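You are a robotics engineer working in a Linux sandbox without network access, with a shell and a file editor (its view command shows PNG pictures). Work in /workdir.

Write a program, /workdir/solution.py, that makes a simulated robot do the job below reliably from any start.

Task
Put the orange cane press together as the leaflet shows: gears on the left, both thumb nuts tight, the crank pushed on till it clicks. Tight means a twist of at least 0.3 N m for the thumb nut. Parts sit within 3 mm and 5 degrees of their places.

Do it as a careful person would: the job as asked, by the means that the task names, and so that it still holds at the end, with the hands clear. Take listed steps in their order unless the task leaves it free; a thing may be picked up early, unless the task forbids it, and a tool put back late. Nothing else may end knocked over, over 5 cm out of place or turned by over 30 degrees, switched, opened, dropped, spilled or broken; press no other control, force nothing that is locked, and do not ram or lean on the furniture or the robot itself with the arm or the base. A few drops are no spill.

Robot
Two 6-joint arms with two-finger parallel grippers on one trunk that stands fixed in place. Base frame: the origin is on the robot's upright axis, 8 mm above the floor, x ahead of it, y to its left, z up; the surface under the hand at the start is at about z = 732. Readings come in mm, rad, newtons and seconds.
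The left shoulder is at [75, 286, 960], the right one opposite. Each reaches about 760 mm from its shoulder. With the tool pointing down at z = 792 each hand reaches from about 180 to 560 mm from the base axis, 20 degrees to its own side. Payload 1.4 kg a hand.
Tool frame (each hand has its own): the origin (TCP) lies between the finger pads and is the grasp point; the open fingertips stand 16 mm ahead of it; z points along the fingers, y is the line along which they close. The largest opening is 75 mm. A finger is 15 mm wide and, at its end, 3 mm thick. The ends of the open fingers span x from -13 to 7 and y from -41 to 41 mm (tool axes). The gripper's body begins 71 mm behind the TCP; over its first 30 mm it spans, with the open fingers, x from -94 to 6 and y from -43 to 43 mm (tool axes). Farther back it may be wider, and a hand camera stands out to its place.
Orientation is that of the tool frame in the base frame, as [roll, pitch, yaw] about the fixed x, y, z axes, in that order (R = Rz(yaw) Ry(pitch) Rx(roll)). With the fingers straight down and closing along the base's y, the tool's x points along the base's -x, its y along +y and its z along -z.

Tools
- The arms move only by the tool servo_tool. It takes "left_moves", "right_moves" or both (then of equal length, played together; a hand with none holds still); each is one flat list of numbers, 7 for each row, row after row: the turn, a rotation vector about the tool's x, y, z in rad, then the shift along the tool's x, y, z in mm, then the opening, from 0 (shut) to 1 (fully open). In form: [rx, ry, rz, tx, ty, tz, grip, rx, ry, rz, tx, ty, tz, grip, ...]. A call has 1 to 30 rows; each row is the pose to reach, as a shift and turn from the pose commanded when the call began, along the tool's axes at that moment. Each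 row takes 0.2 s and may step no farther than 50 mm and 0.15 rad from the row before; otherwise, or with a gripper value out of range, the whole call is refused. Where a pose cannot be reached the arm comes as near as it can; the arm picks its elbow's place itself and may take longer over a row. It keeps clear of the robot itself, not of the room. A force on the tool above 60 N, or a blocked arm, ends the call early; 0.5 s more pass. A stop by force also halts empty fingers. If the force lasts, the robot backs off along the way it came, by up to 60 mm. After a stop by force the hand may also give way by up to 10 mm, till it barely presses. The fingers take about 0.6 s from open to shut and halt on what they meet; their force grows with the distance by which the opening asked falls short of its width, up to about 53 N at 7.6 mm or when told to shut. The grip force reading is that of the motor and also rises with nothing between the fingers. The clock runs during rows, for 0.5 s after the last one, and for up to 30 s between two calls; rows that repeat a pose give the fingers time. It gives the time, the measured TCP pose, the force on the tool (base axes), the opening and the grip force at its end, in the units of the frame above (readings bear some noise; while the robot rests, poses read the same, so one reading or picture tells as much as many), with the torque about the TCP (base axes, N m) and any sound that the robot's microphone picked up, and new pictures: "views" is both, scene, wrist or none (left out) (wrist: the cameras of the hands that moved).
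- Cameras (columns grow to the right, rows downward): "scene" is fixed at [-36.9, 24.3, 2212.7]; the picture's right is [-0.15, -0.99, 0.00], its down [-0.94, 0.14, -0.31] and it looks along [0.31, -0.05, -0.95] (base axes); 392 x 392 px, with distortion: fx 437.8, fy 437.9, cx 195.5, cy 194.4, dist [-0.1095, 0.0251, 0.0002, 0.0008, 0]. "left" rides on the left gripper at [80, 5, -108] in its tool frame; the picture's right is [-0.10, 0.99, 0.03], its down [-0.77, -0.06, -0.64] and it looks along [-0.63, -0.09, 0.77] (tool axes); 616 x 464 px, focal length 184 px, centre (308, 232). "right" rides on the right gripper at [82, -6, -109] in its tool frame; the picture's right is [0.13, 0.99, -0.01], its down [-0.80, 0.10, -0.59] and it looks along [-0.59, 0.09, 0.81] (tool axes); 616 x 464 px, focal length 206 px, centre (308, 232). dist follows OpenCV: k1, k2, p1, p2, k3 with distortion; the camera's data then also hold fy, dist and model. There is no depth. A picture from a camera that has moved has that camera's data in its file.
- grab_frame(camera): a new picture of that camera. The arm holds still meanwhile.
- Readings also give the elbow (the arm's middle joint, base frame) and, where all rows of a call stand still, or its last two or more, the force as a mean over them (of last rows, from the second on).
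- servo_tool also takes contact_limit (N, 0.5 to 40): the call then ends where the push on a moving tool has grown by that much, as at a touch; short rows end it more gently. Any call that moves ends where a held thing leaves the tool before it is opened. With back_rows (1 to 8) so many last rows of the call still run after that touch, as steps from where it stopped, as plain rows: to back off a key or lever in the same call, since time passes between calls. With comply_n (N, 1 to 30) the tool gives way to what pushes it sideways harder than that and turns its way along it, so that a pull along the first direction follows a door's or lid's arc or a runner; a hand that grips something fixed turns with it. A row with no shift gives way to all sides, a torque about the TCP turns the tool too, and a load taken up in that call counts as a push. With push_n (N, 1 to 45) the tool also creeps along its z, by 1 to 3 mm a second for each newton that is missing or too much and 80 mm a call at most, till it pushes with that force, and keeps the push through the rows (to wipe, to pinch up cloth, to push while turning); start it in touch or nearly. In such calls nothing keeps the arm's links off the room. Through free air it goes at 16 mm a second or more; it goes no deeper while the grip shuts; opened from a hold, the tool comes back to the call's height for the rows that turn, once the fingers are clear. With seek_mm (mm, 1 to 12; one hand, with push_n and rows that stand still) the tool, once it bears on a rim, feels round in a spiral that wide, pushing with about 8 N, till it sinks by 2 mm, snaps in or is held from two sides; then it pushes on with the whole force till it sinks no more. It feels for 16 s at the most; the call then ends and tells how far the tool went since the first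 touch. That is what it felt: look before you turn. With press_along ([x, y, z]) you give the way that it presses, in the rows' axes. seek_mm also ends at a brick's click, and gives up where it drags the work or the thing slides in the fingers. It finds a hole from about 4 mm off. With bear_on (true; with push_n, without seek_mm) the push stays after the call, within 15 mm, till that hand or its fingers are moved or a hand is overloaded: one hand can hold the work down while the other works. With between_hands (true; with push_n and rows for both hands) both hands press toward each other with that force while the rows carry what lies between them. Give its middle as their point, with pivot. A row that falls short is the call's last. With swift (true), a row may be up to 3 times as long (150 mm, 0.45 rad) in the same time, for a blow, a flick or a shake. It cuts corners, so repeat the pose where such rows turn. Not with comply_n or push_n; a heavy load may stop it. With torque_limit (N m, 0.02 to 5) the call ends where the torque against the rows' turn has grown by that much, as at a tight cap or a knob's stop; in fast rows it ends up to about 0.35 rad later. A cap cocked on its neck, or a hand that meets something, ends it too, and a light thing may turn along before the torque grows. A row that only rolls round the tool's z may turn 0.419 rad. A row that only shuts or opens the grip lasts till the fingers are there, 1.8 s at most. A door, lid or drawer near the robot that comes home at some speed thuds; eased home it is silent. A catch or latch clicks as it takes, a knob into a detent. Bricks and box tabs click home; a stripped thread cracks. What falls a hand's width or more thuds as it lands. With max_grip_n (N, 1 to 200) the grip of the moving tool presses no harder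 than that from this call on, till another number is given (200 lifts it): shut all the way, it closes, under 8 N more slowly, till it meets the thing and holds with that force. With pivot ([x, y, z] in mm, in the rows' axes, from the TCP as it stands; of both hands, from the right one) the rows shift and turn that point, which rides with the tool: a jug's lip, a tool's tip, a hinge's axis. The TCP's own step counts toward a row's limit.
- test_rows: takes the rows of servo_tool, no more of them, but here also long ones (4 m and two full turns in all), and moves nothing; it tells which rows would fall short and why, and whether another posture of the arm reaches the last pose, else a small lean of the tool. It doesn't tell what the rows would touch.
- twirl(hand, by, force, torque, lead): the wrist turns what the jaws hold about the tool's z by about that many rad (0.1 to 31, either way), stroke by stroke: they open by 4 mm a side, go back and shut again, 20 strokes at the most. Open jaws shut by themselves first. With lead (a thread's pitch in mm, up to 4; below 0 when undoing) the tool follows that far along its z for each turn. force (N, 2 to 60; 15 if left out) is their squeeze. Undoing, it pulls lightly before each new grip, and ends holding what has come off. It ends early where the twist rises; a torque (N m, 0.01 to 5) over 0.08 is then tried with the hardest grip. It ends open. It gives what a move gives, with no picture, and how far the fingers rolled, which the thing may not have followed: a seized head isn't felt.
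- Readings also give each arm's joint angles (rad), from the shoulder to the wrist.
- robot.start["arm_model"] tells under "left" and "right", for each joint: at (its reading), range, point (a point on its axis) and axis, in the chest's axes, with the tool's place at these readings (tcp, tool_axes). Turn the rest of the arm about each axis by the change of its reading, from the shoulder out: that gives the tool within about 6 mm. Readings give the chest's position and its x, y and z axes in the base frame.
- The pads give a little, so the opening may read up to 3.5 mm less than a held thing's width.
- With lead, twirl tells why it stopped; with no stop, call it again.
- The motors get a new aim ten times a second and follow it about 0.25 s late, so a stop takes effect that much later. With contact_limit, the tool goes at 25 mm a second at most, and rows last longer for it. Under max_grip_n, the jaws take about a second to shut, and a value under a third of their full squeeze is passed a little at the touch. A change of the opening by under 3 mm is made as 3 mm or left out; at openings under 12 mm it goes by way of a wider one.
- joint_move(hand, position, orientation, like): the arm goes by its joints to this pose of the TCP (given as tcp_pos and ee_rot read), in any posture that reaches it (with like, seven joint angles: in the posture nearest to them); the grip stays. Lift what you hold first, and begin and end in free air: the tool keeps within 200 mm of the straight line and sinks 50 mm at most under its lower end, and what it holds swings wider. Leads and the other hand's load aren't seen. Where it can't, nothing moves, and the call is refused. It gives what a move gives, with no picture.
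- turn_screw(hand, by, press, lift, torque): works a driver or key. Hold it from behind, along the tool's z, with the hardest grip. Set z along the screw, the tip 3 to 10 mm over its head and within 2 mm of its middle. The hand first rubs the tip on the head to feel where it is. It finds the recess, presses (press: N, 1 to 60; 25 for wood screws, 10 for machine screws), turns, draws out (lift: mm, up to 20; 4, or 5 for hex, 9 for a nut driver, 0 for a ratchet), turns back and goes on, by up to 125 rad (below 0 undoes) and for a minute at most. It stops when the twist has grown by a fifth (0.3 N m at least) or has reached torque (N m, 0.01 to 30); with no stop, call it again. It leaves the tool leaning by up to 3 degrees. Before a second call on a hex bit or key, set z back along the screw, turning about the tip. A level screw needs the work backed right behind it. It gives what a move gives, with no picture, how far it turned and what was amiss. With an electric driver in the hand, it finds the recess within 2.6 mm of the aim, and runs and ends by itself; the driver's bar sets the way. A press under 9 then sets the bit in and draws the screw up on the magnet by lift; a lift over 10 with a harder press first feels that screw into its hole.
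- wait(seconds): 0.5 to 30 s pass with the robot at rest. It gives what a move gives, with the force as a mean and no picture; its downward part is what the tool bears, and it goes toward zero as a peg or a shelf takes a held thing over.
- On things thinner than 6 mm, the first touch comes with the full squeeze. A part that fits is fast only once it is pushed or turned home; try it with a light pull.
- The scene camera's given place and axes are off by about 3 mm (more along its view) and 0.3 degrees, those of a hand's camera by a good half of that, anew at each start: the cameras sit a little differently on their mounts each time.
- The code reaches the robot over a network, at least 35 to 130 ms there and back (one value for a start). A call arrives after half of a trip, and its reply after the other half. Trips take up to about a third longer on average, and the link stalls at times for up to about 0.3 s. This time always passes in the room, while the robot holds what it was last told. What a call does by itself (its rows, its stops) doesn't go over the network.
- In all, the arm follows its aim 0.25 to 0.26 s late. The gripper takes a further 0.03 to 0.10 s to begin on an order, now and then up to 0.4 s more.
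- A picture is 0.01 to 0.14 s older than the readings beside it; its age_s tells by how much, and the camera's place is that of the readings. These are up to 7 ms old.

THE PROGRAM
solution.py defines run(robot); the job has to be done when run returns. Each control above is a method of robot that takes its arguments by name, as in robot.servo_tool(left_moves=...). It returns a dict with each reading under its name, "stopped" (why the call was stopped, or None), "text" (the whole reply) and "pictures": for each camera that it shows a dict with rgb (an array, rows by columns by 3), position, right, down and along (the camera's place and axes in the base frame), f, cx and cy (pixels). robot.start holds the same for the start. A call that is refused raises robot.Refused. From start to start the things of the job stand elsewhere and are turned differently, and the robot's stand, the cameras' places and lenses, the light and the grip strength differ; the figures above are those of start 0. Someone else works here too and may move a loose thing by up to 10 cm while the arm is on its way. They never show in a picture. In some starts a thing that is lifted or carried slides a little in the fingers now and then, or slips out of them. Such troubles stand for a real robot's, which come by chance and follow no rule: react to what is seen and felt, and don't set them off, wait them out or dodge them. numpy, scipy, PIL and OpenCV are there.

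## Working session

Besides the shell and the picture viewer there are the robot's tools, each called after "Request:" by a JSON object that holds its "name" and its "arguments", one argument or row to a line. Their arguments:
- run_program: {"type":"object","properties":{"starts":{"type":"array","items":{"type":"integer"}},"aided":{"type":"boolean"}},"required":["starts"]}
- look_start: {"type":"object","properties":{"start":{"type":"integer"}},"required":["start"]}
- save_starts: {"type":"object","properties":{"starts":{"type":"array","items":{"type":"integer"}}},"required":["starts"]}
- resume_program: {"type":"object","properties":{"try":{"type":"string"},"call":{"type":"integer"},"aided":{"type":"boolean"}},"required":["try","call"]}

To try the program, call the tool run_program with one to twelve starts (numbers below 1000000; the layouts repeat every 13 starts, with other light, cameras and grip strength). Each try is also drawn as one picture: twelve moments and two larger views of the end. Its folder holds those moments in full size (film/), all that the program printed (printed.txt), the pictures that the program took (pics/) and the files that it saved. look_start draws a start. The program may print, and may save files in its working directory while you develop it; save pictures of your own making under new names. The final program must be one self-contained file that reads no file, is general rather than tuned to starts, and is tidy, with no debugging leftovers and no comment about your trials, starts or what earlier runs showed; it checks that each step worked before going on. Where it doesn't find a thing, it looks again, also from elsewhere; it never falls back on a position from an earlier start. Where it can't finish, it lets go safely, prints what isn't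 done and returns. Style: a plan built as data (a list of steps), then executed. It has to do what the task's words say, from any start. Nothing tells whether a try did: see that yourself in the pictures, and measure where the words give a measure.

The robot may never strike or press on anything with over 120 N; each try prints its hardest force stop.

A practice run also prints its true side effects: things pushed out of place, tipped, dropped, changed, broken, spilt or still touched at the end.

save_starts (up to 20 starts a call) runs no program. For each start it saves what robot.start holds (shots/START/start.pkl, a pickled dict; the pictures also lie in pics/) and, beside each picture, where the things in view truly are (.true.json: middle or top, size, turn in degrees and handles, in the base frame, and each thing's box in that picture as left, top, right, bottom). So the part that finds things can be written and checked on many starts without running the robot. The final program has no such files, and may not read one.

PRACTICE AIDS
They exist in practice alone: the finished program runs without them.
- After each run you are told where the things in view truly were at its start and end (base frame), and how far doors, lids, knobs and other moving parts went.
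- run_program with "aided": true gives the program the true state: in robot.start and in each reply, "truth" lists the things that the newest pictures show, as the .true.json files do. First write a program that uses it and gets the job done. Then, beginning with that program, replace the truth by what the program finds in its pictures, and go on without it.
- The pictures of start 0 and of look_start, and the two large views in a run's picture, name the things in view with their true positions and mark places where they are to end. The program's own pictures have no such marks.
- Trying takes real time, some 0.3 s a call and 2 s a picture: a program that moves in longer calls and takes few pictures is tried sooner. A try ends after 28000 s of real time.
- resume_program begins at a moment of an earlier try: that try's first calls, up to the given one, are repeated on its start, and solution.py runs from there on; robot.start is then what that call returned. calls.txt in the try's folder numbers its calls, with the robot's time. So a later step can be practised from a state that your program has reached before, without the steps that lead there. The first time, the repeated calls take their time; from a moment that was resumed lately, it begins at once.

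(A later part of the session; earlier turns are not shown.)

```bash
cd /workdir && cat src/p9*.py
```

```text
# ------------------------------------------------------------------------------------- the work

SURVEY = ((-15, 340, 1020, 5), (5, 430, 1060, 28), (35, 420, 1060, 25), (55, 350, 1020, 5))
MOST_MOVES = 16
TIGHT, EMPTY = 0.5, 0.9
GROPING = np.array([0.6 * math.sqrt(k) * turn("z", 2.4 * k)[:2, 0] for k in range(24)])


class Worker:
    """Looks, moves and fetches things. `out` lists the hands that are not parked, in the order in which they came."""

    def __init__(self, robot):
        self.robot, self.belief = robot, Filter()
        self.hands = [Hand(robot, side, self.belief) for side in SIDES]
        self.world = World(self.belief, self.hands, robot.start["pictures"]["scene"])
        self.hands[0].partner, self.hands[1].partner = self.hands[::-1]
        self.out, self.surveys = [], 0

    def scene(self):
        return self.world.scene_view(self.robot.grab_frame(camera="scene")["pictures"]["scene"])

    def begin(self):
        """Lifts both arms and swings them aside."""
        for hand in self.hands:
            hand.rest_here()
            lifted, parked = hand.q - (0, 0.35, 0, 0, 0, 0), stance(hand.side, *PARKED)
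            hand.glide([lifted, np.r_[parked[0], lifted[1:]], parked], opening=FULL_OPENING)
            hand.rest_here()

    def look_around(self):
        """Views of the whole table from all cameras, each time from slightly other places."""
        self.park()
        views, change = [self.scene()], (0, 10, -10)[self.surveys % 3] * np.array([1, 0, -1, 0])
        self.surveys += 1
        for hand in self.hands:
            for place in SURVEY + change:
                hand.glide([stance(hand.side, *place)], opening=FULL_OPENING)
                views.insert(1, self.world.hand_view(hand, hand.picture()))
            hand.glide([stance(hand.side, *place) for place in (SURVEY[2], SURVEY[1], PARKED)])
        return views

    def survey(self, extra=()):
        """Finds the frame, and the parts that are not known yet or no longer where they were."""
        world, views = self.world, self.look_around()

        def rating(thing):
            return max(world.observe(view, thing) for view in views) if thing else UNSEEN

        untouched = world.frame is None
        if untouched:
            world.frame = world.discover(views[:1] if self.surveys == 1 else views, FRAME, (np.abs(AREA_X - 480) < 230) & (np.abs(AREA_Y) < 350))
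            if rating(world.frame) < LIKELY:
                world.things, world.frame = [], None
                raise Setback("the frame is not seen")
            world.find_table_top(views)
        else:
            for thing in [thing for thing in [world.frame] + world.loose_things() if rating(thing) < LIKELY and thing.kind.grips]:
                world.forget(thing)
        wanted = ON_THE_TABLE + extra
        for kind in wanted:
            if len(world.find(kind)) < wanted.count(kind):
                thing = world.discover(views, kind, world.table_top * world.trust, kind.rests + kind.falls * (not untouched))
                if thing and rating(thing) < (SURE if kind in extra else UNSEEN):
                    world.forget(thing)
            if kind is BLUE and untouched:
                world.find_rest(views)

    def travel(self, hand, q, opening=None):
        route = [hand.q, *Room(self.world, hand, beside=[hand.partner.q]).route(q, max(hand.width, opening or 0))]
        hand.drag = (hand.drag + USUAL_DRAG) / 2
        hand.glide(route[1:], opening=opening)
        hand.weigh(route[-2])

    def go(self, hand, tool, opening=None, alone=True):
        """Takes a hand to a pose by a clear way; if it is to be alone, the other one makes room first."""
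        if alone:
            self.park(but=hand)
        self.out += [hand] * (hand not in self.out)
        self.travel(hand, hand.joints(tool), opening)

    def park(self, but=None):
        while self.out not in ([], [but]):
            self.travel(self.out[-1], stance(self.out[-1].side, *PARKED))
            self.out.pop()

    def look(self, hand, subject=None):
        """Takes a picture with a hand's camera and learns from the things near it, but for the subject."""
        world = self.world
        view = world.hand_view(hand, hand.picture())
        hand.forget_views()
        world.observe(view, world.frame, 0.42)
        for thing in world.loose_things():
            if thing is not subject and norm(origin(thing.pose() - view.pose())) < 330:
                self.belief.loosen(thing.place, world.lying(thing.place.value, 0.7, 0.02))
                world.observe(view, thing, 0.5)
        return view

    def watch(self, hand, thing, beside=None):
        """Takes a hand to where its camera sees a thing well, alone or beside the other one at these postures."""
        hand.tried.append(best_view(self.world, hand, thing, beside))
        self.go(hand, hand.tried[-1], FULL_OPENING, not beside)

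    def look_at_load(self, thing):
        """Sees how a thing sits in the fingers, as it may have slid."""
        views = [self.look(hand, thing) for hand in self.out[::-1]]
        if not self.world.track(views, thing, twist_spread((0.4, 0.1, 0.4), (0.004, 0.012, 0.004), inv(thing.place.value))):
            raise Setback(f"the {thing.kind.name} is not seen in the fingers")

    def make_sure(self, hand, thing, tool):
        """Looks whether a thing is still at its place. Gives a tool pose at the thing, set right by that look."""
        world, grip = self.world, inv(thing.pose()) @ tool
        if world.confirm(self.look(hand, thing), thing) < LIKELY:
            world.trust[around(thing.pose(), 30)] *= 0.6
            world.forget(thing)
            raise Setback(f"the {thing.kind.name} is gone")
        if np.abs(difference(thing.pose() @ grip, tool) / tolerance(15, 15, 15, 14)).max() > 1:
            raise Setback(f"the {thing.kind.name} is not where it was")
        return thing.pose() @ grip

    def draw_nearer(self, thing):
        """Drags a thing that cannot be gripped where it lies."""
        hand, tool, way = best_pull(self.world, thing)
        hand.tried.append(tool)
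        self.go(hand, raised(tool, 40 * Z), 0)
        tool = self.make_sure(hand, thing, tool)
        hand.feel(between(hand.pose(), tool, 4))
        hand.rub(np.vstack([[tool] * 3, between(tool, raised(tool, way), 5)]), 5)
        hand.slide(raised(tool, way + 50 * Z))
        place = raised(thing.place.value, way)
        self.belief.reset(thing.place, place, self.world.lying(place, 10, 0.2))
        self.world.confirm(self.look(hand, thing), thing)

    def take(self, hand, thing, tool, grip, width):
        """Goes over a thing, makes sure of its place and shuts the fingers on it."""
        opening = min(width + 18, FULL_OPENING)
        self.go(hand, raised(tool, way_out(tool)), FULL_OPENING)
        tool = self.make_sure(hand, thing, tool)
        hand.glide(hand.line(hand.pose(), raised(tool, way_out(tool, 40)), raised(tool, 5 * Z)), 12, opening)
        hand.settle(raised(tool, 4 * Z), tolerance(1.5, 1.5, 4, 2), tries=4)
        hand.settle(tool, tolerance(2, 2, 1.3, 2.5), tries=4)
        arrived = np.abs(difference(hand.pose(), tool) / tolerance(6, 6, 7, 7)).max() < 1
        if arrived:
            hand.grip(0)
        if hand.width <= EMPTY or abs(hand.width - width) > 3.5:
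            hand.grip(opening)
            hand.slide(raised(tool, way_out(tool)))
            raise Setback(f"the fingers {'missed' if arrived else 'did not get to'} the {thing.kind.name}")
        place = twist(untwist(inv(hand.pose()) @ tool) * (1, 0, 1, 0, 1, 0)) @ inv(grip)
        self.world.hand_over(thing, hand, place, twist_spread((2.5, 0.7, 2.5), (0.015, 0.02, 0.015), inv(place)))
        hand.bear(thing.kind.weight, apply(place, [thing.kind.balance])[0])

    def pick(self, thing, planner):
        """Takes a thing from the table."""
        choice = planner.best_grip(thing, self.out[:1])
        if choice is None:
            return self.draw_nearer(thing)
        hand, grip, width = choice
        hand.tried.append(thing.pose() @ grip)
        self.take(hand, thing, hand.tried[-1], grip, width)
        thing.home, thing.grip = thing.pose(), inv(thing.place.value)
        hand.slide(raised(hand.pose(), way_out(hand.pose())))

    def lay(self, hand, thing, spot):
        """Lowers the held thing onto the spot below it, by touch, and lets it go."""
        world = self.world
        hand.feel(between(hand.pose(), spot @ inv(thing.place.value), 2))
        place = shift(*(origin(thing.pose()) - origin(spot))[:2]) @ inv(world.table.pose()) @ spot
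        hand.release(20)
        world.hand_over(thing, world.table, place, world.lying(place, 3, 0.08))
        hand.slide(raised(hand.pose(), way_out(hand.pose())))

    def set_down(self, hand, thing, spot):
        self.go(hand, raised(spot, 45 * Z) @ inv(thing.place.value))
        self.look_at_load(thing)
        hand.feel(between(hand.pose(), raised(spot, 10 * Z) @ inv(thing.place.value), 4))
        if hand.settle(raised(spot, 7 * Z), tolerance(4, 4, 4, 1.5), thing.place.value, tries=3) > 2.5:
            self.world.trust[around(spot, 30)] *= 0.9
            hand.slide(raised(hand.pose(), 30 * Z))
            raise Setback("something lies in the way")
        self.lay(hand, thing, spot)

    def put_back(self, thing):
        """Lays the held thing where it was taken from."""
        thing.place.value = inv(thing.grip)
        self.go(thing.carrier, raised(thing.home, way_out(thing.home @ thing.grip)) @ thing.grip)
        self.lay(thing.carrier, thing, thing.home)

    def enter(self, hand, thing, step, release):
        """Brings the held thing into the mouth of its seat; if it meets the rim, tries a little aside.

        Gives its poses on the way in, by the way that is left.
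        """
        world, mouth = self.world, step.entry

        def on_way(left, aside=0.0):
            way = max(left - step.drops[release], 0) * step.direction + aside
            return world.frame.pose() @ world.sized(raised(step.releases[release], way))

        tools = np.array([on_way(left) for left in (0, step.entry, step.entry + step.hover)]) @ inv(thing.place.value)
        hand.tried.append(tools[0])
        self.go(hand, tools[-1])
        with contextlib.suppress(Setback):
            margins = np.array([15 * Z, 20 * SIDES[hand.side] * Y, -50 * tools[0, :3, 2]])
            self.watch(hand.partner, thing, list(hand.joints(raised(tools[:, None], margins).reshape(-1, 4, 4))))
        self.look_at_load(thing)
        for aside in step.play * GROPING[:step.tries] @ [X, np.cross(X, step.direction)]:
            hand.drag = (hand.drag + USUAL_DRAG) / 2
            hand.slide(*(on_way(mouth + spare, aside) @ inv(thing.place.value) for spare in (12, 9)))
            axes = world.frame.pose()[:3, :3]
            turns, tangent = hand.arc(axes @ step.direction, thing.place.value)
            axes += np.outer(tangent - axes @ step.direction, step.direction)
            for _ in range(3):
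                self.look_at_load(thing)
                before = thing.pose()
                miss = hand.settle(raised(on_way(mouth, aside), 7 * tangent), step.aim, thing.place.value, axes)
                if miss < 1 and norm(origin(thing.pose() - before)) < 6:
                    break
            hand.swing(turns * (step.entry - step.probe - self.way_left(thing, step)))
            depth = step.entry - self.way_left(thing, step)
            if depth > step.probe / 2:
                return on_way
            mouth = step.entry - np.clip(depth - 1.5, -2.5, 2.5)
        hand.slide(on_way(step.entry + step.hover) @ inv(thing.place.value))
        raise Setback(f"the {thing.kind.name} did not find its way in")

    def way_left(self, thing, step):
        """How far a thing is from its seat along the way in, going by its foremost corner."""
        world, corners = self.world, thing.kind.shape.corners
        now = apply(world.sized(inv(world.frame.pose()) @ thing.pose(), -1), corners)
        return (now @ step.direction).min() - (apply(step.seat, corners) @ step.direction).min()

    def let_go(self, hand, thing, step, way):
        hand.release(12)
        self.world.hand_over(thing, self.world.frame, self.world.sized(step.seat), twist_spread(1.5, 0.03))
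        hand.slide(raised(hand.pose(), way))

    def lower_in(self, hand, thing, step, release):
        """Lowers the held thing into its seat and lets it go. It is lined up anew at each stop and where it snags."""
        on_way, drop = self.enter(hand, thing, step, release), step.drops[release]
        stops, snags = [*step.stops, drop], 0
        while snags < 3:
            hand.feel(between(hand.pose(), on_way(stops[0]) @ inv(thing.place.value), 3))
            left = self.way_left(thing, step) + 2
            if left > stops[0] + 8:
                snags += 1
            else:
                left = stops.pop(0)
                if not stops:
                    return self.let_go(hand, thing, step, origin(on_way(step.entry + step.hover) - thing.pose()))
            with contextlib.suppress(Setback):
                self.look_at_load(thing)
            hand.settle(on_way(left), tolerance(0.8, 0.7, 2.5, 1.0), thing.place.value, self.world.frame.pose(), 5)
        hand.slide(on_way(step.entry + step.hover) @ inv(thing.place.value))
        raise Setback(f"the {thing.kind.name} did not go in")

    def push_on(self, hand, thing, step, release):
        """Slides the held crank onto its shaft, pushes ever harder till it clicks, and tries it with a light pull."""
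        on_way, clicks = self.enter(hand, thing, step, release), hand.clicks
        inwards, hub = -self.world.frame.pose()[:3, :3] @ step.direction, thing.place.value
        for force, (x, z) in zip(range(3, 60, 3), np.vstack([0 * GROPING[:6], 6 * GROPING])):
            if hand.clicks == clicks and (force < 10 or self.way_left(thing, step) < 6):
                hand.push(force * inwards, hub @ shift(x, 0, z))
        for force in (10, 4, 0, -3, -4):
            hand.push(force * inwards, hub)
        if hand.clicks == clicks or self.way_left(thing, step) > 11:
            hand.feel(between(hand.pose(), on_way(step.entry + step.hover) @ inv(hub), 4))
            if self.way_left(thing, step) > step.entry:
                raise Setback(f"the {thing.kind.name} did not click")
        for force in (1.5, 0):
            hand.push(force * inwards, hub)
        thing.fitted = True
        self.let_go(hand, thing, step, -50 * hand.pose()[:3, 2])

    def check_seat(self, thing, step):
        """Looks whether a thing has come to its seat. If it hangs on the way there, it is taken out again."""
        world, seat = self.world, self.world.sized(step.seat)
        places = raised(seat, np.arange(0, step.entry, 7)[:, None] * step.direction)
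        for hand in sorted(self.hands, key=lambda hand: hand not in self.out[:1]):
            self.watch(hand, thing)
            view = self.look(hand, thing)
            if world.observe(view, thing, SURE) >= SURE or world.locate(view, thing, places, lambda _: twist_spread((1.5, 1.5, 3), 0.04)) >= LIKELY:
                break
        else:
            self.survey((thing.kind,))
            if len(world.find(thing.kind)) > ON_THE_TABLE.count(thing.kind):
                world.forget(thing)
                raise Setback(f"the {thing.kind.name} has fallen out")
        thing.fitted = True

    def screw_down(self, nut, step):
        """Turns a nut down its stud, stroke by stroke, till it sits on the plate and has twice withstood the twist."""
        world, seat = self.world, self.world.sized(step.seat)
        hand, stroke = best_stroke(world, world.frame.pose() @ seat, nut)
        world.hand_over(nut, world.frame, raised(seat, THREAD_LENGTH * Z), twist_spread((0.4, 0.4, 4), (0.01, 0.01, 0.2)))
        hand.tried.append(nut.pose() @ stroke[0])
        self.go(hand, raised(hand.tried[-1], 35 * Z), NUT_WIDTH + 18)
        stops = misses = 0
        for _ in range(round(3 * math.pi * THREAD_LENGTH / THREAD_PITCH / STROKE_STEP / (len(stroke) - 1))):
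            self.belief.loosen(nut.place, twist_spread((0, 0, 1), (0, 0, 0.1)))
            misses = misses + 1 if world.observe(self.look(hand, nut), nut) < LIKELY else 0
            height = max(0, (nut.place.value - seat)[2, 3])
            if stops > 1 or misses > 2:
                break
            tools = world.frame.pose() @ raised(seat, height * Z) @ stroke
            hand.slide(tools[0])
            hand.settle(tools[0], tolerance(2, 2, 1.5, 3), tries=2)
            hand.grip(0)
            if abs(hand.width - NUT_WIDTH * world.scale) > 4:
                misses = 3
            else:
                stops = 0 if hand.rub(tools[1:], 5 * (height > 6), torque_limit=TIGHT) else stops + 1
            hand.grip(NUT_WIDTH + 18)
            way_back = hand.joints(tools[::-1])
            hand.glide(way_back[norm(way_back - hand.q).argmin():], 50)
        hand.slide(raised(hand.pose(), 35 * Z))
        nut.fitted = stops > 1 and height < 2.5
        if not nut.fitted:
            raise Setback("the nut did not go down tight")

    def advance(self, step, planner):
        """Does the next thing that the step needs. Tells whether the step is done."""
        world = self.world
        parts = [thing for thing in world.find(step.kind) if not thing.fitted]
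        if not parts:
            raise Setback(f"no {step.kind.name} is seen")
        thing = min(parts, key=lambda part: (part.carrier is world.table, norm(origin(part.pose() - world.frame.pose()))))
        if thing.carrier is world.table:
            self.pick(thing, planner)
        elif thing.carrier is world.frame:
            step.finish(self, thing, step)
        else:
            try:
                self.look_at_load(thing)
                release, spot = planner.best_place(thing)
            except Setback:
                self.put_back(thing)
                raise
            if spot is None:
                step.fit(self, thing.carrier, thing, step, release)
            else:
                self.set_down(thing.carrier, thing, spot)
        return thing.fitted

    def held_things(self):
        return [thing for thing in self.world.things if thing.carrier in self.hands]

    def take_stock(self, kind):
        """Notes what has slipped from the fingers, and looks for parts if none of this kind is left to fit."""
        for thing in self.held_things():
            if thing.carrier.width <= EMPTY:
                thing.carrier.release(12)
                self.world.forget(thing)
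        if all(thing.fitted for thing in self.world.find(kind)):
            self.survey()

    def carry_out(self, step):
        planner = None
        for hand in self.hands:
            hand.tried.clear()
        for _ in range(MOST_MOVES):
            try:
                self.take_stock(step.kind)
                planner = planner or Planner(self.world, step)
                if self.advance(step, planner):
                    return True
            except (Setback, self.robot.Refused) as setback:
                print(f"{step.title}: {setback}")
        for thing in self.held_things():
            with contextlib.suppress(Setback, self.robot.Refused):
                self.put_back(thing)
        return False


# ------------------------------------------------------------------------------------- the plan

@dataclass(eq=False)
class Step:
    """One part to fit. It comes to its `seat` in the frame against `direction`, and meets its guides `entry` before.

    It is lined up there within `aim`, held in one of the `attitudes`, and let go one of the `drops` short of the seat.
    """
    title: str
    kind: Kind
    seat: np.ndarray
    attitudes: np.ndarray
    entry: float
    aim: np.ndarray
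    play: float
    hover: float = 38
    drops: tuple = (0,)
    direction: tuple = (0, 0, 1)
    stops: tuple = ()
    probe: float = 8
    tries: int = 8
    fit: callable = Worker.lower_in
    finish: callable = Worker.check_seat

    def __post_init__(self):
        self.direction = np.array(self.direction, float)
        which, self.drops = grid(np.arange(len(self.attitudes)), self.drops)
        self.releases = raised(self.seat @ self.attitudes[which], self.drops[:, None] * self.direction)


EITHER_WAY = turn("z", np.array([0, math.pi]))
ANY_TURN = np.arange(0, 360, 15) * DEG
FAR_EDGE_UP = np.vstack([shift(-56) @ turn("y", -tilt * DEG) @ shift(55) @ EITHER_WAY for tilt in (25, 30)])


def bearing_steps(kind, height, drops):
    return [Step(f"{side} {kind.name}", kind, shift(0, -SIDES[side] * CHEEK_Y, height), EITHER_WAY, POST_TOP - height,
                 tolerance(0.9, 0.45, 3.5, (1.8, 1.8, 1.0)), 1.0, drops=drops) for side in SIDES]


def roller_step(kind, height):
    return Step(kind.name, kind, shift(z=height), turn("y", ANY_TURN), POST_TOP + 22 - height, tolerance(2.5, 1.5, 5, 1.5), 2.0, 30, (1, 5), stops=(30,))


def nut_step(side):
    seat = shift(SIDES[side] * STUD_X, -SIDES[side] * CHEEK_Y, POST_TOP + PLATE_THICKNESS)
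    return Step(f"{side} thumb nut", NUT, seat, turn("z", ANY_TURN), STUD_TOP - seat[2, 3], tolerance(0.4, 0.4, 3.5, (1.5, 1.5, 8)), 0.8, 25,
                (THREAD_LENGTH,), finish=Worker.screw_down)


PLAN = [
    Step("juice pan", PAN, shift(z=BASE_TOP), FAR_EDGE_UP, POST_TOP - BASE_TOP, tolerance(3.0, 1.2, 5, 1.5), 2.0, 25, (2,), stops=(60, 14, 4)),
    *bearing_steps(BRASS, SLOT_FOOT, (16, 24, 32, 40, 48)),
    roller_step(GREEN, GREEN_AXIS),
    *bearing_steps(WHITE, GREEN_AXIS, (0, 8, 16, 24)),
    roller_step(BLUE, BLUE_AXIS),
    *bearing_steps(BLACK, BLUE_AXIS, (8, 14)),
    Step("top plate", PLATE, shift(z=POST_TOP), EITHER_WAY, STUD_TOP - POST_TOP, tolerance(0.55, 0.55, 3, (1.3, 1.3, 0.4)), 1.2, 25),
    *map(nut_step, SIDES),
    Step("crank", CRANK, shift(0, 18 - BLUE_END, BLUE_AXIS), turn("y", np.arange(-90, 91, 15) * DEG), 18,
         tolerance(0.4, 3.5, 0.4, (1.2, 5, 1.2)), 1.0, 25, direction=(0, -1, 0), probe=15, tries=24, fit=Worker.push_on),
]


def run(robot):
    worker = Worker(robot)
    with contextlib.suppress(Setback, robot.Refused):
        worker.begin()
    undone = list(itertools.dropwhile(worker.carry_out, PLAN))
    with contextlib.suppress(Setback, robot.Refused):
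        worker.park()
    print("Not done: " + ", ".join(step.title for step in undone) if undone else "The press is put together.")
```

```bash
cd /workdir && cat dev/harness.py dev/ed.py dev/sm.py dev/rp.py dev/build.py; cat dev/lg; ls dev; ls; ls tries 2>/dev/null | tail -20
```

```text
from dv import *
import traceback,json
class Proxy:
    def __init__(s,r): s.r=r; s.start=r.start; s.Refused=r.Refused; s.n=0; s.L=[]; s.truth=None; s.clock=0; s.k=0; s.swung=0; s.last=-9; s.rs=[]
    def __getattr__(s,name):
        def f(**k):
            s.n+=1; o=getattr(s.r,name)(**k); s.L.append((s.n,name,k,{a:b for a,b in o.items() if a!='pictures'}))
            if o.get('truth') and o.get('pictures'): s.truth=o['truth']
            for c,p in (o.get('pictures') or {}).items():
                os.makedirs('raw',exist_ok=True); cv2.imwrite(f'raw/{s.n}.png',p['rgb'][...,::-1]); json.dump({a:np.array(b).tolist() for a,b in p.items() if a!='rgb'},open(f'raw/{s.n}.json','w'))
            s.clock=o.get('clock',s.clock)
            for l in o['text'].split('\n'):
                if any(x in l.lower() for x in('sound','heard','click','thud','crack')) or l.startswith('stopped') and 'grew' not in l and 'touch' not in l: print(f'   [{s.n}] !!',l[:200])
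            return o
        return f
def install(P,cfg):
    def trace(cls,name,fmt):
        f=getattr(cls,name)
        def g(*a,**k):
            n=P.n; r=f(*a,**k); t=fmt(r,*a,**k)
            if t: print(f'  [{n}-{P.n}] {name}',t)
            return r
        setattr(cls,name,g)
    def fs(r,h,goal,within,point=np.eye(4),axes=np.eye(4),*a,**k): return f'{r:.1f} '+str((np.kron(np.eye(2),inv(axes[:3,:3]))@difference(h.pose()@point,goal)*np.repeat([1,1/DEG],3)).round(1))+f' F{h.force.round()}'
    trace(Hand,'settle',fs)
    trace(Hand,'grip',lambda r,h,o,*a,**k:f'{o:.0f} -> {h.width}')
    trace(Hand,'weigh',lambda r,h,*a:h.weight and f'{h.weight:.2f} +-{h.weight_variance**.5:.2f} F{h.force.round()}')
    def fg(r,h,wp,*a,**k):
        if sys._getframe(2).f_code.co_name in('slide',): return 'off '+str((difference(h.pose(),h.pose(wp[-1]))*np.repeat([1,1/DEG],3)).round(1))+f' F{h.force.round()}'
    trace(Hand,'feel',lambda r,h,p:f'{r} off '+str((difference(h.pose(),p[-1])*np.repeat([1,1/DEG],3)).round(1))+f' F{h.force.round()}')
    if cfg.get('GLIDES'): trace(Hand,'glide',fg)
    trace(Hand,'play',lambda r,h,*a,**k:P.A.append((P.n,h.side,h.aim,h.q,h.force,h.moment,h.width,h.drag.copy())))
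    trace(Planner,'best_grip',lambda r,p,t,*a:r and f'{r[0].side} at {origin(t.pose()).round()} tilt {math.acos(-(t.pose()@r[1])[2,2])/DEG:.0f}')
    trace(Hand,'push',lambda r,h,f,p:f'{norm(f):.0f} F{h.force.round()}')
    wl=Worker.way_left
    def way_left(w,t,s):
        r=wl(w,t,s); f=sys._getframe(1)
        if f.f_code.co_name=='enter' and P.swung==P.n: print(f'  depth {s.entry-r:.1f}',t.carrier.force)
        elif f.f_code.co_name in('lower_in','push_on'): print(f'  left {r:.1f}')
        return r
    Worker.way_left=way_left
    trace(Hand,'swing',lambda r,h,t:setattr(P,'swung',P.n))
    def fc(r,w,t,s):
        W=w.world; m=[x for x in P.truth or () if t.kind.name in x['name']]; x=m and min(m,key=lambda x:norm(centre(W,t)-x['centre']))
        return f"off {(difference(t.place.value,W.sized(s.seat))*np.repeat([1,1/DEG],3)).round(1)} "+(f"truth {x['centre']} {x['yaw']} {x['tilt']}" if x else '')
    for s in PLAN:
        if s.finish is Worker.check_seat: s.finish=lambda w,t,s:w.check_seat(t,s)
    trace(Worker,'check_seat',fc)
    trace(Worker,'survey',lambda r,w,*a:f'scale {w.world.scale:.3f} {origin(w.world.frame.pose()).round()} '+' '.join(t.kind.name[:5]+str(origin(t.pose()).round().astype(int)[:2]) for t in w.world.loose_things()))
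    ob=World.observe; P.A=[]; os.makedirs('ov',exist_ok=True)
    def observe(w,v,t,*a,**k):
        b=inv(w.frame.pose())@t.pose(); r=ob(w,v,t,*a,**k); who=sys._getframe(1).f_code.co_name
        if t is w.frame: v.fr=r
        P.rs.append(r)
        if who not in('look','survey','track') and not (who=='tried' and a[0]==np.inf) and not who.startswith('<'):
            d=difference(inv(w.frame.pose())@t.pose(),b)*np.repeat([1,1/DEG],3); R=lambda x:'-' if x is None else '%.2f'%x
            print(f'  [{P.n}] {who} {R(r)} frame {R(getattr(v,"fr",None))} moved {d.round(1)}'+(' true '+str((-terr(w,t,P.truth)[0]+origin(w.frame.pose())).round(1)) if P.truth and terr(w,t,P.truth)[0] is not None else ''))
            cv2.imwrite(f'ov/{P.n}.jpg',label(draw(v,[(x.kind.shape,w.body(x),w.blockers(v,x)) for x in [t]+[x for x in w.things if x is w.frame or x.carrier is w.frame and x is not t]],3,crop=60,size=(520,520)),f'{P.n} {who} {R(r)}'))
        return r
    World.observe=observe
    tr=World.track
    def track(w,views,t,*a):
        b=inv(w.frame.pose())@t.pose(); P.rs=[]; r=tr(w,views,t,*a); d=difference(inv(w.frame.pose())@t.pose(),b)*np.repeat([1,1/DEG],3)
        m=[x for x in P.truth or () if t.kind.name in x['name']]; x=m and min(m,key=lambda x:norm(centre(w,t)-x['centre']))
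        print(f'  [{P.n}] track',*(round(100*x) for x in P.rs),'fr',*(round(100*getattr(v,'fr',0)) for v in views),f'moved {d.round(1)}'+(f" true {(x['centre']-centre(w,t)+origin(w.frame.pose())).round(1)} tilt {math.acos(min(1,t.pose()[2,2]))/DEG:.1f}/{x['tilt']}" if x else ''))
        for k,v in enumerate(views): cv2.imwrite(f'ov/{P.n+1-len(views)+k}.jpg',label(draw(v,[(x.kind.shape,w.body(x),w.blockers(v,x)) for x in [t]+[x for x in w.things if x is w.frame or x.carrier is w.frame and x is not t]],3,crop=45,size=(520,520)),f'{P.n+1-len(views)+k}'))
        return r
    World.track=track
def run(robot):
    sys.stdout=open('log.txt','w',buffering=1); cfg={}; exec(open('/workdir/dev/cfg.py').read(),globals(),cfg); P=Proxy(robot); install(P,cfg); t0=time.process_time()
    adv=Worker.advance
    def advance(w,step,planner):
        P.k=getattr(P,'k',0)+1 if getattr(P,'last',-9)>=P.n-1 else 0; P.last=P.n
        if P.k>2: raise RuntimeError('stuck')
        save((w,PLAN.index(step),P.n),f's{P.n}.pkl'); print(f'[{P.n}] {step.title} t={P.clock:.0f} cpu={time.process_time()-t0:.0f}'); return adv(w,step,planner)
    Worker.advance=advance
    try:
        if cfg.get('RESUME'): w,first,P.n=load('/workdir/runs/'+cfg['RESUME'],P)
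        else: w,first=Worker(P),0; w.begin()
        if 'pre' in cfg: cfg['pre'](w,P)
        for i in cfg.get('STEPS',range(99)):
            if first<=i<len(PLAN) and not w.carry_out(PLAN[i]): print('GAVE UP'); break
        if 'STEPS' not in cfg: w.park()
        save((w,i+1 if 'i' in dir() else first,P.n),f's{P.n}.pkl'); print('END',P.n,P.clock,time.process_time()-t0)
        if 'post' in cfg: cfg['post'](w,P)
    except Exception: traceback.print_exc(file=sys.stdout)
    pickle.dump((P.L,P.A),open('L.pkl','wb'))
import glob
def sub(k,a,b):
    f=glob.glob(f'/workdir/src/p{k}_*.py')[0] if len(str(k))==1 else k
    s=open(f).read(); assert s.count(a)==1,(f,a[:60],s.count(a)); open(f,'w').write(s.replace(a,b))
def cut(k,a,b,new):
    "replace from the start of a up to (not including) b"
    f=glob.glob(f'/workdir/src/p{k}_*.py')[0] if len(str(k))==1 else k
    s=open(f).read(); assert s.count(a)==1,(f,a[:60],s.count(a)); i=s.index(a); j=s.index(b,i+1) if b else len(s); open(f,'w').write(s[:i]+new+s[j:])
import sys,glob,re
for d in sorted(x for a in sys.argv[1:] for x in glob.glob(f'/workdir/runs/{a}*')):
    print('==',d.split('/')[-1],'L',int(d.split('start')[-1])%13); cur=None; line=''
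    for l in open(d+'/log.txt'):
        l=re.sub(' +',' ',l.rstrip()).replace('[ ','[').replace(' ]',']'); m=re.match(r'\[(\d+)\] (.*) t=',l)
        if m:
            if m[2]!=cur: print(line) if line else 0; cur=m[2]; line=f'{m[1]} {cur}:'
        elif 'best_grip' in l: line+=' '+l.split()[2][0].upper()+l.split()[-1]
        elif l.startswith(' depth'): line+=' d%.0f'%float(l.split()[1])
        elif '!!' in l: line+=' '+l.replace('!! ','').strip()[:70]
        elif 'check_seat off' in l: line+=' '+l.split('check_seat ')[1].replace('.0','')
        elif 'check_seat' in l: line+=' r'+l.split()[2]
        elif re.search(r'\] push \d\d',l): line+=' p'+l.split()[2]
        elif ' survey ' in l: line+=' SURVEY' if cur else l[:48]+' n=%d'%(l.count('[')-2)
        elif not l.startswith(' ') or 'Error' in l: line+=' <'+l.split(': ',1)[-1][:70]+'>'
    print(line)
"replay helpers: feed recorded pictures to a saved worker"
from dv import *
def replay(run,s):
    d=glob.glob(f'/workdir/runs/{run}*')[0]; w,i,n=load(f'{d}/s{s}.pkl'); L,A=pickle.load(open(d+'/L.pkl','rb')); N={l[0]:l for l in L}
    def at(n):
        for h in w.hands:
            o=[l[3] for l in L if l[0]<=n and h.side+'_tcp_pos' in l[3]][-1]; h.take(o)
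            m=[l[0] for l in L if l[0]<=n and l[1]=='grab_frame' and l[2]['camera']==h.side]
            if m: h.picture=lambda m=m[-1]:loadpic(f'{d}/raw/{m}.png')
        return N[n][3].get('truth')
    return w,PLAN[i],at,N
def zoom(v,items,p,r=30,size=500):
    sc=size/(2*r); c=v.project(apply(inv(v.pose()),[p]))[0]; M=np.array([[sc,0,(r-c[0])*sc],[0,sc,(r-c[1])*sc]])
    im=cv2.warpAffine(np.ascontiguousarray((255*(v.rgb[...,::-1]/255.)**0.8).astype(np.uint8)),M,(size,size),flags=cv2.INTER_CUBIC)
    for k,(sh,T) in enumerate(items):
        C=inv(v.pose())@T; uv=v.project(apply(C,sh.edges_seen(origin(inv(C)),3000)[:,0]))@M[:,:2].T+M[:,2]
        for q in uv: cv2.circle(im,tuple(np.round(np.clip(q,-999,9999)*16).astype(int)),20,[(255,0,255),(255,255,0),(0,255,0)][min(k,2)],-1,cv2.LINE_AA,4)
    return np.ascontiguousarray(im[::-1,::-1])
import glob
open('/workdir/dev/press.py','w').write('\n\n'.join(open(f).read() for f in sorted(glob.glob('/workdir/src/p*.py'))))
#!/bin/bash
# lg RUN [grep -v pattern]
cat /workdir/runs/$1*/log.txt | sed -E 's/ +/ /g; s/\[ /[/g; s/ \]/]/g; s/-0\.( |\])/0\1/g; s/\.( |\])/\1/g; s/look_at_load/load/' | grep -vE "${2:-^$}" | cut -c1-170
__pycache__
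a.txt
b.txt
be0.py
build.py
c1.py
cal0.py
cfg.py
crop0.py
drift.py
drift2.py
dv.py
e1.py
ed.py
fr0.py
fr1.pkl
fr1.py
gr0.py
harness.py
k0.py
kin0.py
lag.py
lg
mkobs.py
mkobs2.py
mont.py
obs014.pkl
obs019.pkl
ov.py
ovn.py
pa0.py
pl.py
pl2.py
posneg.pkl
press.py
rp.py
sh0.py
sm.py
src_032
sv.py
sv2.py
sv3.py
sw.py
t1.py
t2.py
t3.py
t4.py
t5.py
t6.py
t7.py
t8.py
tv.py
vis0.py
w0.pkl
w1.pkl
w10.pkl
w12.pkl
w2.pkl
w3.pkl
w4.pkl
w5.pkl
w6.pkl
w7.pkl
w8.pkl
w9.pkl
zoom.py
dev
pics
runs
shots
solution.py
src
start0
```

```bash
cd /workdir && ls runs | tail -12; ls runs/033_start142 | head -30; cat dev/dv.py; python3 dev/sm.py 033
```

```text
031_start131
031_start132
031_start136
031_start142
032_start131
032_start132
032_start136
032_start142
033_start131
033_start132
033_start136
033_start142
L.pkl
calls.txt
film
film.png
log.txt
ov
pics
printed.txt
raw
s100.pkl
s113.pkl
s116.pkl
s124.pkl
s140.pkl
s143.pkl
s155.pkl
s174.pkl
s177.pkl
s183.pkl
s197.pkl
s200.pkl
s210.pkl
s229.pkl
s232.pkl
s241.pkl
s264.pkl
s267.pkl
s278.pkl
s288.pkl
s29.pkl
import types,io,press,pickle,glob,time,sys,os
os.environ['OPENBLAS_NUM_THREADS']='1'
from press import *
np.set_printoptions(precision=2,suppress=True,linewidth=200)
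def draw(view,items,sc=2,crop=None,size=None,up=True):
    im=cv2.resize((255*(view.rgb[...,::-1]/255.)**0.8).astype(np.uint8),None,fx=sc,fy=sc,interpolation=cv2.INTER_CUBIC); first=None
    for k,it in enumerate(items):
        sh,T=it[:2]; C=inv(view.pose())@T; e=sh.edges_seen(origin(inv(C)),2000); P=apply(C,e[:,0])
        if len(it)>2 and isinstance(it[2],list): P=P[in_sight(np.zeros(3),P,[(b,inv(view.pose())@Tb,m) for b,Tb,m in it[2]])]
        uv=view.project(P); uv=uv[(P[:,2]>10)&view.contains(uv)]
        if first is None: first=uv
        for p in uv: cv2.circle(im,tuple(np.round(((p+.5)*sc-.5)*16).astype(int)),12,(255,0,255) if k==0 else (255,255,0),-1,cv2.LINE_AA,4)
    if crop and len(first):
        c=(first.min(0)+first.max(0))/2; r=max((first.max(0)-first.min(0)).max()/2+crop,25)
        im=cv2.warpAffine(im,np.array([[1,0,(r-c[0])*sc],[0,1,(r-c[1])*sc]]),(int(2*r*sc),)*2)
    if size: im=cv2.resize(im,size,interpolation=cv2.INTER_AREA)
    return np.ascontiguousarray(im[::-1,::-1]) if view.distortion is None and up else im
def mont(ims,cols,f='/workdir/pics/m.png'):
    ims=list(ims)
    while len(ims)%cols: ims.append(ims[0]*0)
    cv2.imwrite(f,np.vstack([np.hstack(ims[i:i+cols]) for i in range(0,len(ims),cols)]))
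def label(im,t): cv2.putText(im,t,(3,14),0,.5,(0,0,0),3); cv2.putText(im,t,(3,14),0,.5,(0,255,255),1); return im
def centre(w,t): return apply(w.body(t),[t.kind.shape.centre])[0]
def terr(w,t,truth):
    c=centre(w,t); m=[x for x in truth if t.kind.name in x['name']]
    if not m: return None,None
    x=min(m,key=lambda x:norm(c-x['centre'])); return c-x['centre'],(heading(t.pose())/DEG-x['yaw']+45)%90-45

class Pk(pickle.Pickler):
    def persistent_id(s,o):
        if isinstance(o,Kind): return o.name
        if isinstance(o,types.SimpleNamespace) or type(o).__name__=='Proxy': return 'robot'
def save(o,f): Pk(open(f,'wb')).dump(o)
def load(f,robot=None):
    u=pickle.Unpickler(open(f,'rb')); K={k.name:k for k in vars(press).values() if isinstance(k,Kind)}; K['robot']=robot
    class U(pickle.Unpickler):
        def persistent_load(s,n): return K[n]
    o=U(open(f,'rb')).load(); w=o[0] if isinstance(o,tuple) else o; W=getattr(w,'world',w)
    if not hasattr(W.arms[0],'partner'):
        W.arms[0].partner,W.arms[1].partner=W.arms[::-1]
        for a in W.arms: a.tried=[]
        for t in W.things: t.home=t.grip=None
        if W is not w: w.out=[w.busy] if w.busy else []
    return o
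def loadpic(f):
    import json
    d=json.load(open(f[:-4]+'.json')); d['rgb']=np.ascontiguousarray(cv2.imread(f)[...,::-1]); return d
== 033_start131 L 1
 [6-27] survey scale 0.960 [475. -141. 743.] thu n=13
27 juice pan: R50 d5 r0.60 off [3. 1.3 3.2 -0.5 -1.7 -0.7] truth [480, -136, 775] 93 3
60 left brass bearing: R20 d7 r0.67 off [-0. 0.3 0.1 -0.2 -0.7 -0.7] truth [471, -80, 804] 93 0
86 right brass bearing: R35 d8 r0.62 off [0.2 0.1 -0.9 0.7 0.6 -0.2] truth [479, -191, 804] 94 0
113 green gear roller: R30 d4 r0.58 off [0. -2. -1. -0.1 -0.7 -0.] truth [474, -131, 814] 4 90
143 left white bearing: R20 d3 d6 r0.69 off [0.3 -0.5 1.2 0.5 -0.1 -0.2] truth [471, -81, 837] 94 0
176 right white bearing: R10 d8 r0.77 off [-0.4 -0.7 0.6 0.1 -0. 0.1] truth [478, -192, 837] -86 0
201 blue gear roller: R25 [213] heard: thud, thud d8 r0.56 off [0.3 -2.1 2.4 0.6 1.1 0.6] truth [476, -142, 859] -176 90
234 left black bearing: <the black bearing is out of reach> <the black bearing is out of reach> <the black bearing is out of reach> <Traceback (most recent call last):> <raise RuntimeError('stuck')> <stuck>
== 033_start132 L 2
 [8-29] survey scale 1.031 [493. -153. 727.] thu n=13
29 juice pan: R0 d6 r0.59 off [-1.5 1.9 -1.1 0. 0.7 0.8] truth [495, -150, 757] -96 0
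73 left brass bearing: R15 d12 r0.58 off [0.2 -0.4 -0.1 -2.8 -0.9 0.5] truth [502, -91, 791] 84 0
97 right brass bearing: R40 d7 r0.43 off [-1.9 -1.4 63.4 0.2 -3.2 2.8] truth [490, -211, 791] -97 0
119 green gear roller: R30 d12 r0.61 off [1.4 0.9 -1.4 -1.4 -0.7 0.1] truth [498, -142, 802] 174 90
154 left white bearing: L45 d4 d7 r0.68 off [0.7 0.5 0.4 0. -0.2 0.1] truth [503, -91, 826] -96 0
190 right white bearing: [194] heard: thud, thud <the white bearing is out of reach> <the white bearing is out of reach> <the white bearing is out of reach> <Traceback (most recent call last):> <raise RuntimeError('stuck')> <stuck>
== 033_start136 L 6
 [6-27] survey scale 1.025 [509. -34. 741.] thum n=13
27 juice pan: R0 [39] stopped in row 10 (right hand): the held thing left the tool; the <the right arm stopped short: stopped in row 10 (right hand): the held > SURVEY R20 d7 r0.51 off [2.2 1.7 2.4 0.6 -2. 1.5] truth [513, -34, 777] -46 3
110 left brass bearing: R20 d11 r0.56 off [-0.1 -0.8 -0.6 -1.4 0.5 0.4] truth [472, 7, 807] 133 0
139 right brass bearing: R50 d3 d2 d2 d3 d3 d3 d4 d2 <the brass bearing did not find its way in> d5 r0.58 off [-0.1 0.1 0. 1.1 0.6 0.5] truth [553, -81, 807] -47 0
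239 green gear roller: R35 <the fingers missed the green gear roller> R24 <the green gear roller is not seen in the fingers> R35 <the green gear roller is not seen in the fingers> R33 <the green gear roller is not seen in the fingers> R17 <the green gear roller is not seen in the fingers> R35 <the fingers missed the green gear roller> R35 <the fingers missed the green gear roller> R35 <the fingers missed the green gear roller> R32 <the green gear roller is not seen in the fingers> R31 <the green gear roller is not seen in the fingers> <GAVE UP> <END 377 709.4 85.844824719>
== 033_start142 L 12
 [8-29] survey scale 1.017 [432. -106. 735.] thu n=13
29 juice pan: R0 d7 r0.78 off [0.1 1.7 -0.3 0.6 -0.2 0.5] truth [437, -98, 755] -92 0
65 left brass bearing: R5 d8 r0.66 off [-0.4 -0.8 0.9 -1.2 0.2 -1.8] truth [441, -41, 789] -94 0
92 right brass bearing: R25 d8 r0.67 off [0.2 0.4 0.1 0.8 -0.3 0.6] truth [435, -159, 789] 88 0
116 green gear roller: R30 d7 r0.61 off [0.9 0. 2. -1.2 -0.8 -0.6] truth [439, -92, 800] -3 90
143 left white bearing: R15 d11 r0.70 off [-0.3 0.1 0.5 0.4 0.2 -0.6] truth [441, -40, 824] 86 0
177 right white bearing: R25 d9 r0.64 off [0. -1. 1.1 -0.1 0. 0.] truth [435, -160, 824] -93 0
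200 blue gear roller: R25 d7 r0.60 off [-1.2 1.8 1.2 -0.9 1.5 -0.1] truth [436, -105, 847] 177 90
232 left black bearing: L25 d9 r0.51 off [-0.2 0.5 1.6 -1.3 0.5 0.4] truth [441, -40, 865] 87 0
267 right black bearing: R45 <the fingers did not get to the black bearing> L50 d4 r0.76 off [0.6 1.3 0.6 -0.5 0.3 0.2] truth [434, -159, 865] 87 0
308 top plate: L50 d6 r0.60 off [-1.1 -0.5 0.3 -0.2 -0.2 0.2] truth [437, -101, 899] 87 0
344 left thumb nut: L19 d-3 d-2 d-2 d-3 d-3 d7
514 right thumb nut: L50 d6
628 crank: R23 d3 d3 d3 d3 d3 d3 d3 d4 d4 d3 d4 d4 d5 d4 d4 d14 [783] heard: snap p10 <END 794 1485.6 127.135856284>
```

View /workdir/runs/033_start142/film.png

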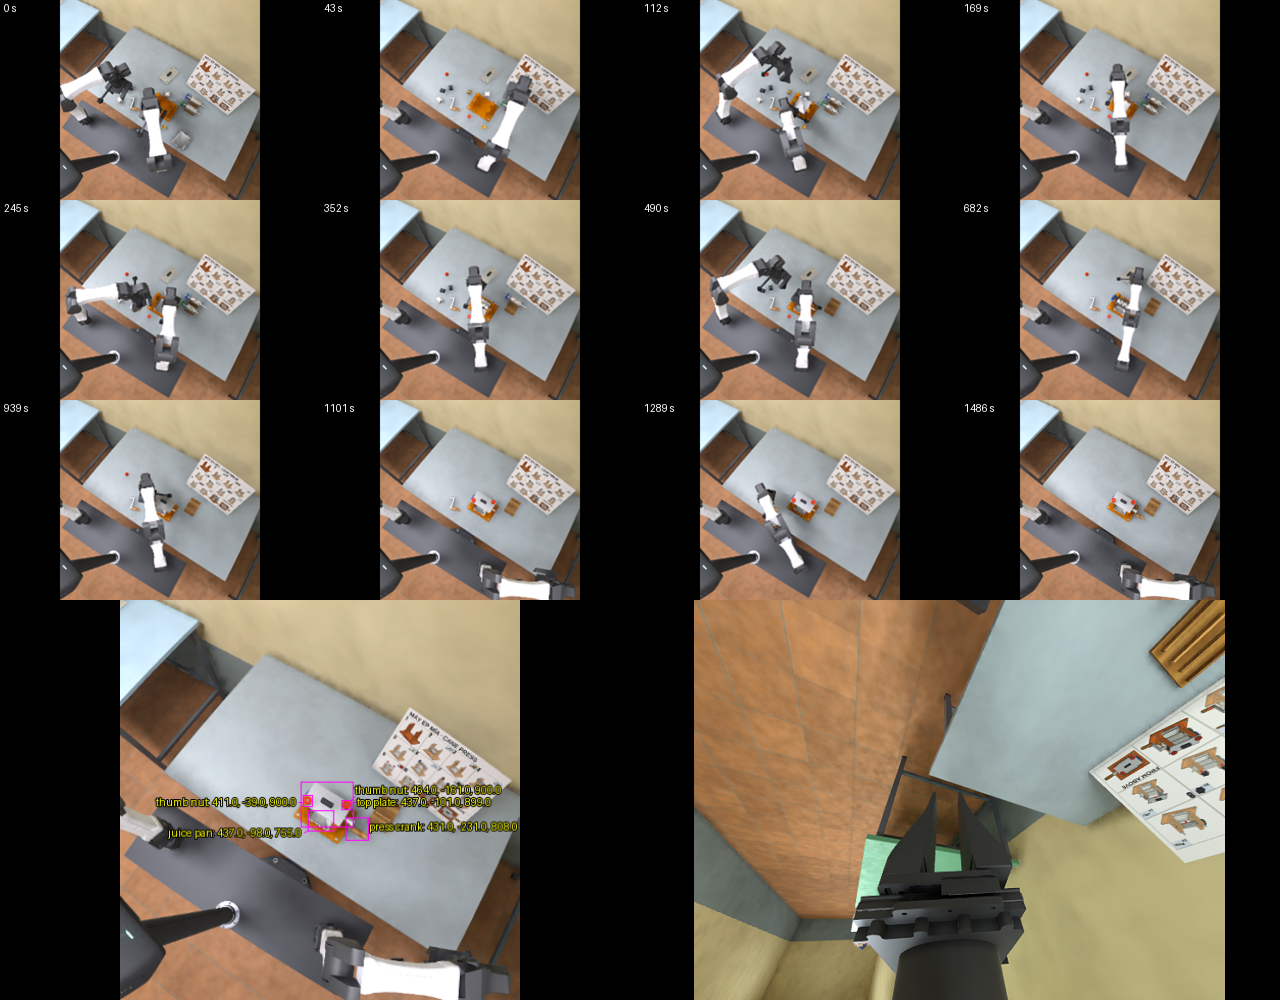

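```bash
cd /workdir && ls shots | head -40; cat shots/0/pics/*scene.true.json | head -80; tail -5 runs/033_start142/printed.txt
```

```text
0
1
10
108
11
12
13
14
15
17
2
21
26
27
28
3
30
34
4
43
47
5
56
6
60
69
7
8
82
9
95
{"time_s": 0.0, "things": [{"name": "juice pan", "centre": [320.0, -429.0, 743.0], "size": [90.0, 106.0, 23.0], "yaw": 139.0, "tilt": 0, "foot_top_z": [732.0, 755.0], "box": [300, 193, 328, 217]}, {"name": "brass bearing", "centre": [380.0, 180.0, 742.0], "size": [24.0, 38.0, 21.0], "yaw": 132.0, "tilt": 0, "foot_top_z": [732.0, 753.0]}, {"name": "brass bearing", "centre": [427.0, 296.0, 742.0], "size": [24.0, 38.0, 21.0], "yaw": -20.0, "tilt": 0, "foot_top_z": [732.0, 753.0], "box": [93, 207, 106, 217]}, {"name": "white bearing", "centre": [366.0, 323.0, 754.0], "size": [24.0, 38.0, 45.0], "yaw": -145.0, "tilt": 0, "foot_top_z": [732.0, 776.0], "box": [84, 222, 100, 237]}, {"name": "white bearing", "centre": [362.0, -39.0, 754.0], "size": [24.0, 38.0, 45.0], "yaw": 85.0, "tilt": 0, "foot_top_z": [732.0, 776.0], "box": [193, 208, 201, 223]}, {"name": "black bearing", "centre": [561.0, 227.0, 748.0], "size": [24.0, 38.0, 33.0], "yaw": 171.0, "tilt": 0, "foot_top_z": [732.0, 765.0], "box": [109, 168, 121, 178]}, {"name": "black bearing", "centre": [480.0, -15.0, 748.0], "size": [24.0, 38.0, 33.0], "yaw": 160.0, "tilt": 0, "foot_top_z": [732.0, 765.0], "box": [179, 180, 191, 190]}, {"name": "green gear roller", "centre": [488.0, -415.0, 764.0], "size": [48.0, 49.0, 153.0], "yaw": -178.0, "tilt": 90, "foot_top_z": [740.0, 788.0], "box": [281, 159, 317, 172]}, {"name": "blue gear roller", "centre": [561.0, -435.0, 764.0], "size": [49.0, 48.0, 179.0], "yaw": 180.0, "tilt": 90, "foot_top_z": [739.0, 788.0], "box": [271, 139, 321, 154]}, {"name": "top plate",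 "centre": [637.0, -24.0, 746.0], "size": [144.0, 83.0, 29.0], "yaw": 148.0, "tilt": 0, "foot_top_z": [732.0, 761.0], "box": [163, 125, 199, 166]}, {"name": "thumb nut", "centre": [347.0, -132.0, 740.0], "size": [29.0, 29.0, 16.0], "yaw": -89.0, "tilt": 0, "foot_top_z": [732.0, 748.0], "box": [219, 211, 228, 221]}, {"name": "thumb nut", "centre": [291.0, -102.0, 740.0], "size": [29.0, 29.0, 16.0], "yaw": 36.0, "tilt": 0, "foot_top_z": [732.0, 748.0], "box": [214, 229, 222, 237]}, {"name": "press crank", "centre": [333.0, 48.0, 743.0], "size": [96.0, 23.0, 88.0], "yaw": 126.0, "tilt": 90, "foot_top_z": [732.0, 755.0], "box": [161, 209, 176, 246]}, {"name": "roller rest", "centre": [525.0, -425.0, 741.0], "size": [89.0, 141.0, 18.0], "yaw": -95.0, "tilt": 0, "foot_top_z": [732.0, 750.0], "box": [280, 141, 309, 177]}]}
```

```bash
cd /workdir && ls runs | tr '\n' ' '; cat dev/sv3.py | head -30; cat dev/pl.py
```

```text
002_start5 003_start0 005_start4 007_start43 008_start43 009_start43 010_start17 010_start30 010_start43 011_start43 012_start17 012_start43 012_start5 012_start8 013_start17 013_start43 014_start130 014_start131 014_start132 014_start133 014_start134 014_start135 014_start136 014_start137 014_start138 014_start139 014_start140 014_start142 015_start130 016_start130 016_start131 016_start135 017_start130 018_start130 019_start130 020_start130 021_start130 022_start130 023_start130 024_start130 025_start130 026_start130 027_start130 028_start130 029_start130 030_start130 031_start131 031_start132 031_start136 031_start142 032_start131 032_start132 032_start136 032_start142 033_start131 033_start132 033_start136 033_start142 from dv import *
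from collections import defaultdict
def setup(n):
    D=pickle.load(open(f'../runs/014_start{n}/S.pkl','rb')); st=D['start']; B=Filter()
    arms=[Arm(s,B,st,st['pictures'][s]) for s in SIDES]; w=World(B,arms,st['pictures']['scene']); views=[]; truth=[]
    for l in D['L'][:9]:
        for a in arms: a.take(l['r'])
        views.append(w.scene_view(l['pic']) if l['camera']=='scene' else w.hand_view(arms[l['camera']=='right'],l['pic'])); truth+=l['truth'] or []
    fr=w.discover(views[:1],FRAME,(AREA_X>250)&(AREA_X<700)&(abs(AREA_Y)<350)); rs=[w.observe(views[k],fr,0.5) for k in (0,4,3,2,1,8,7,6,5)]
    print(n,round(fr.rating,2),np.array([np.nan if r is None else r for r in rs]))
    return w,views,list({(t['name'],tuple(np.round(t['centre'],-1))):t for t in truth}.values())
if __name__=='__main__':
  S=defaultdict(list)
  for n in sys.argv[1:]:
    w,views,truth=setup(n)
    for k in dict.fromkeys(ON_THE_TABLE[1:]):
        for t in truth:
            if k.name not in t['name']: continue
            mk=k.mark; k.mark=(mk[0],k.shape.centre,25); w.spots=lambda *a,t=t:[t['centre'][:2]]
            th=w.discover(views,k,-1); k.mark=mk
            for v in views: w.observe(v,th,0.0)
            for v in views:
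                C=inv(v.pose())@w.body(th); o=Outline(v,k.shape,C,[(b,inv(v.pose())@T,m) for b,T,m in w.blockers(v,th)],400); sh=o.share(C)
                if sh<0.7: continue
                a=o.rate(C[None],1)[0]/sh; o.point_weights*=0; e=o.rate(C[None],1)[0]/sh
                uv,nm,ln=v.edge_pixels(C,o.edges); off,cl=v.nearest_edges(uv,nm,1.5); g=(cl*np.exp(-(off/1.0)**2))@o.edge_weights/sh
                S[k.name].append((o.pixels_per_mm,e,a-e,g,th.rating,v.faint))
  for k,v in S.items():
    v=np.array(v); print(f'{k:18}',*[f'px/mm {a}-{b}: n={m.sum()} edge,col,near='+str(np.median(v[m,1:4],0)) for a,b in ((0,.35),(.35,.5),(.5,9)) for m in [(v[:,0]>a)&(v[:,0]<b)] if m.any()],np.unique(v[:,4]))
  print(np.percentile(v[:,5],[0,50,100]))
from dv import *
for n in sys.argv[1:]:
    w=load(f'w{n}.pkl'); t0=time.time(); o=[]
    for a in w.arms: a.q=stance(a.side,*PARKED)
    for st in PLAN:
        p=Planner(w,st); t=[t for t in w.find(st.kind) if not t.fitted][0]; s=st.title.replace('left','L').replace('right','R')[:7]+':'
        for leg in range(4):
            c=p.best_grip(t)
            if c is None: s+=f' NOGRIP({origin(t.pose())[0]:.0f},{origin(t.pose())[1]:.0f},seat {p.seat_costs.min():.1f})'; break
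            h,g=c; h.q=h.joints(t.pose()@p.grips[g]); h.width=p.widths[g]; t.carrier=h; t.place.value=inv(p.grips[g]); tl=lambda T:round(math.acos(min(1,-T[2,2]))/DEG)
            s+=f' {h.side[0]}[{p.cost:.1f}]{tl(h.pose())}'
            try: k,T=p.best_place(t); seat=T is None; T=p.seats()[0][k] if seat else T
            except Setback: s+=' NOPLACE'; break
            finally: h.q=stance(h.side,*PARKED)
            s+=f'>{tl(T@p.grips[g])}'
            if seat: s+=f'd{st.drops[k]:.0f}'; break
            t.carrier=w.table; t.place.value=inv(w.table.pose())@T
        t.carrier=w.frame; t.place.value=w.sized(st.seat); t.fitted=True; o.append(s)
    print(n,' | '.join(o),round(time.time()-t0),flush=True)
```

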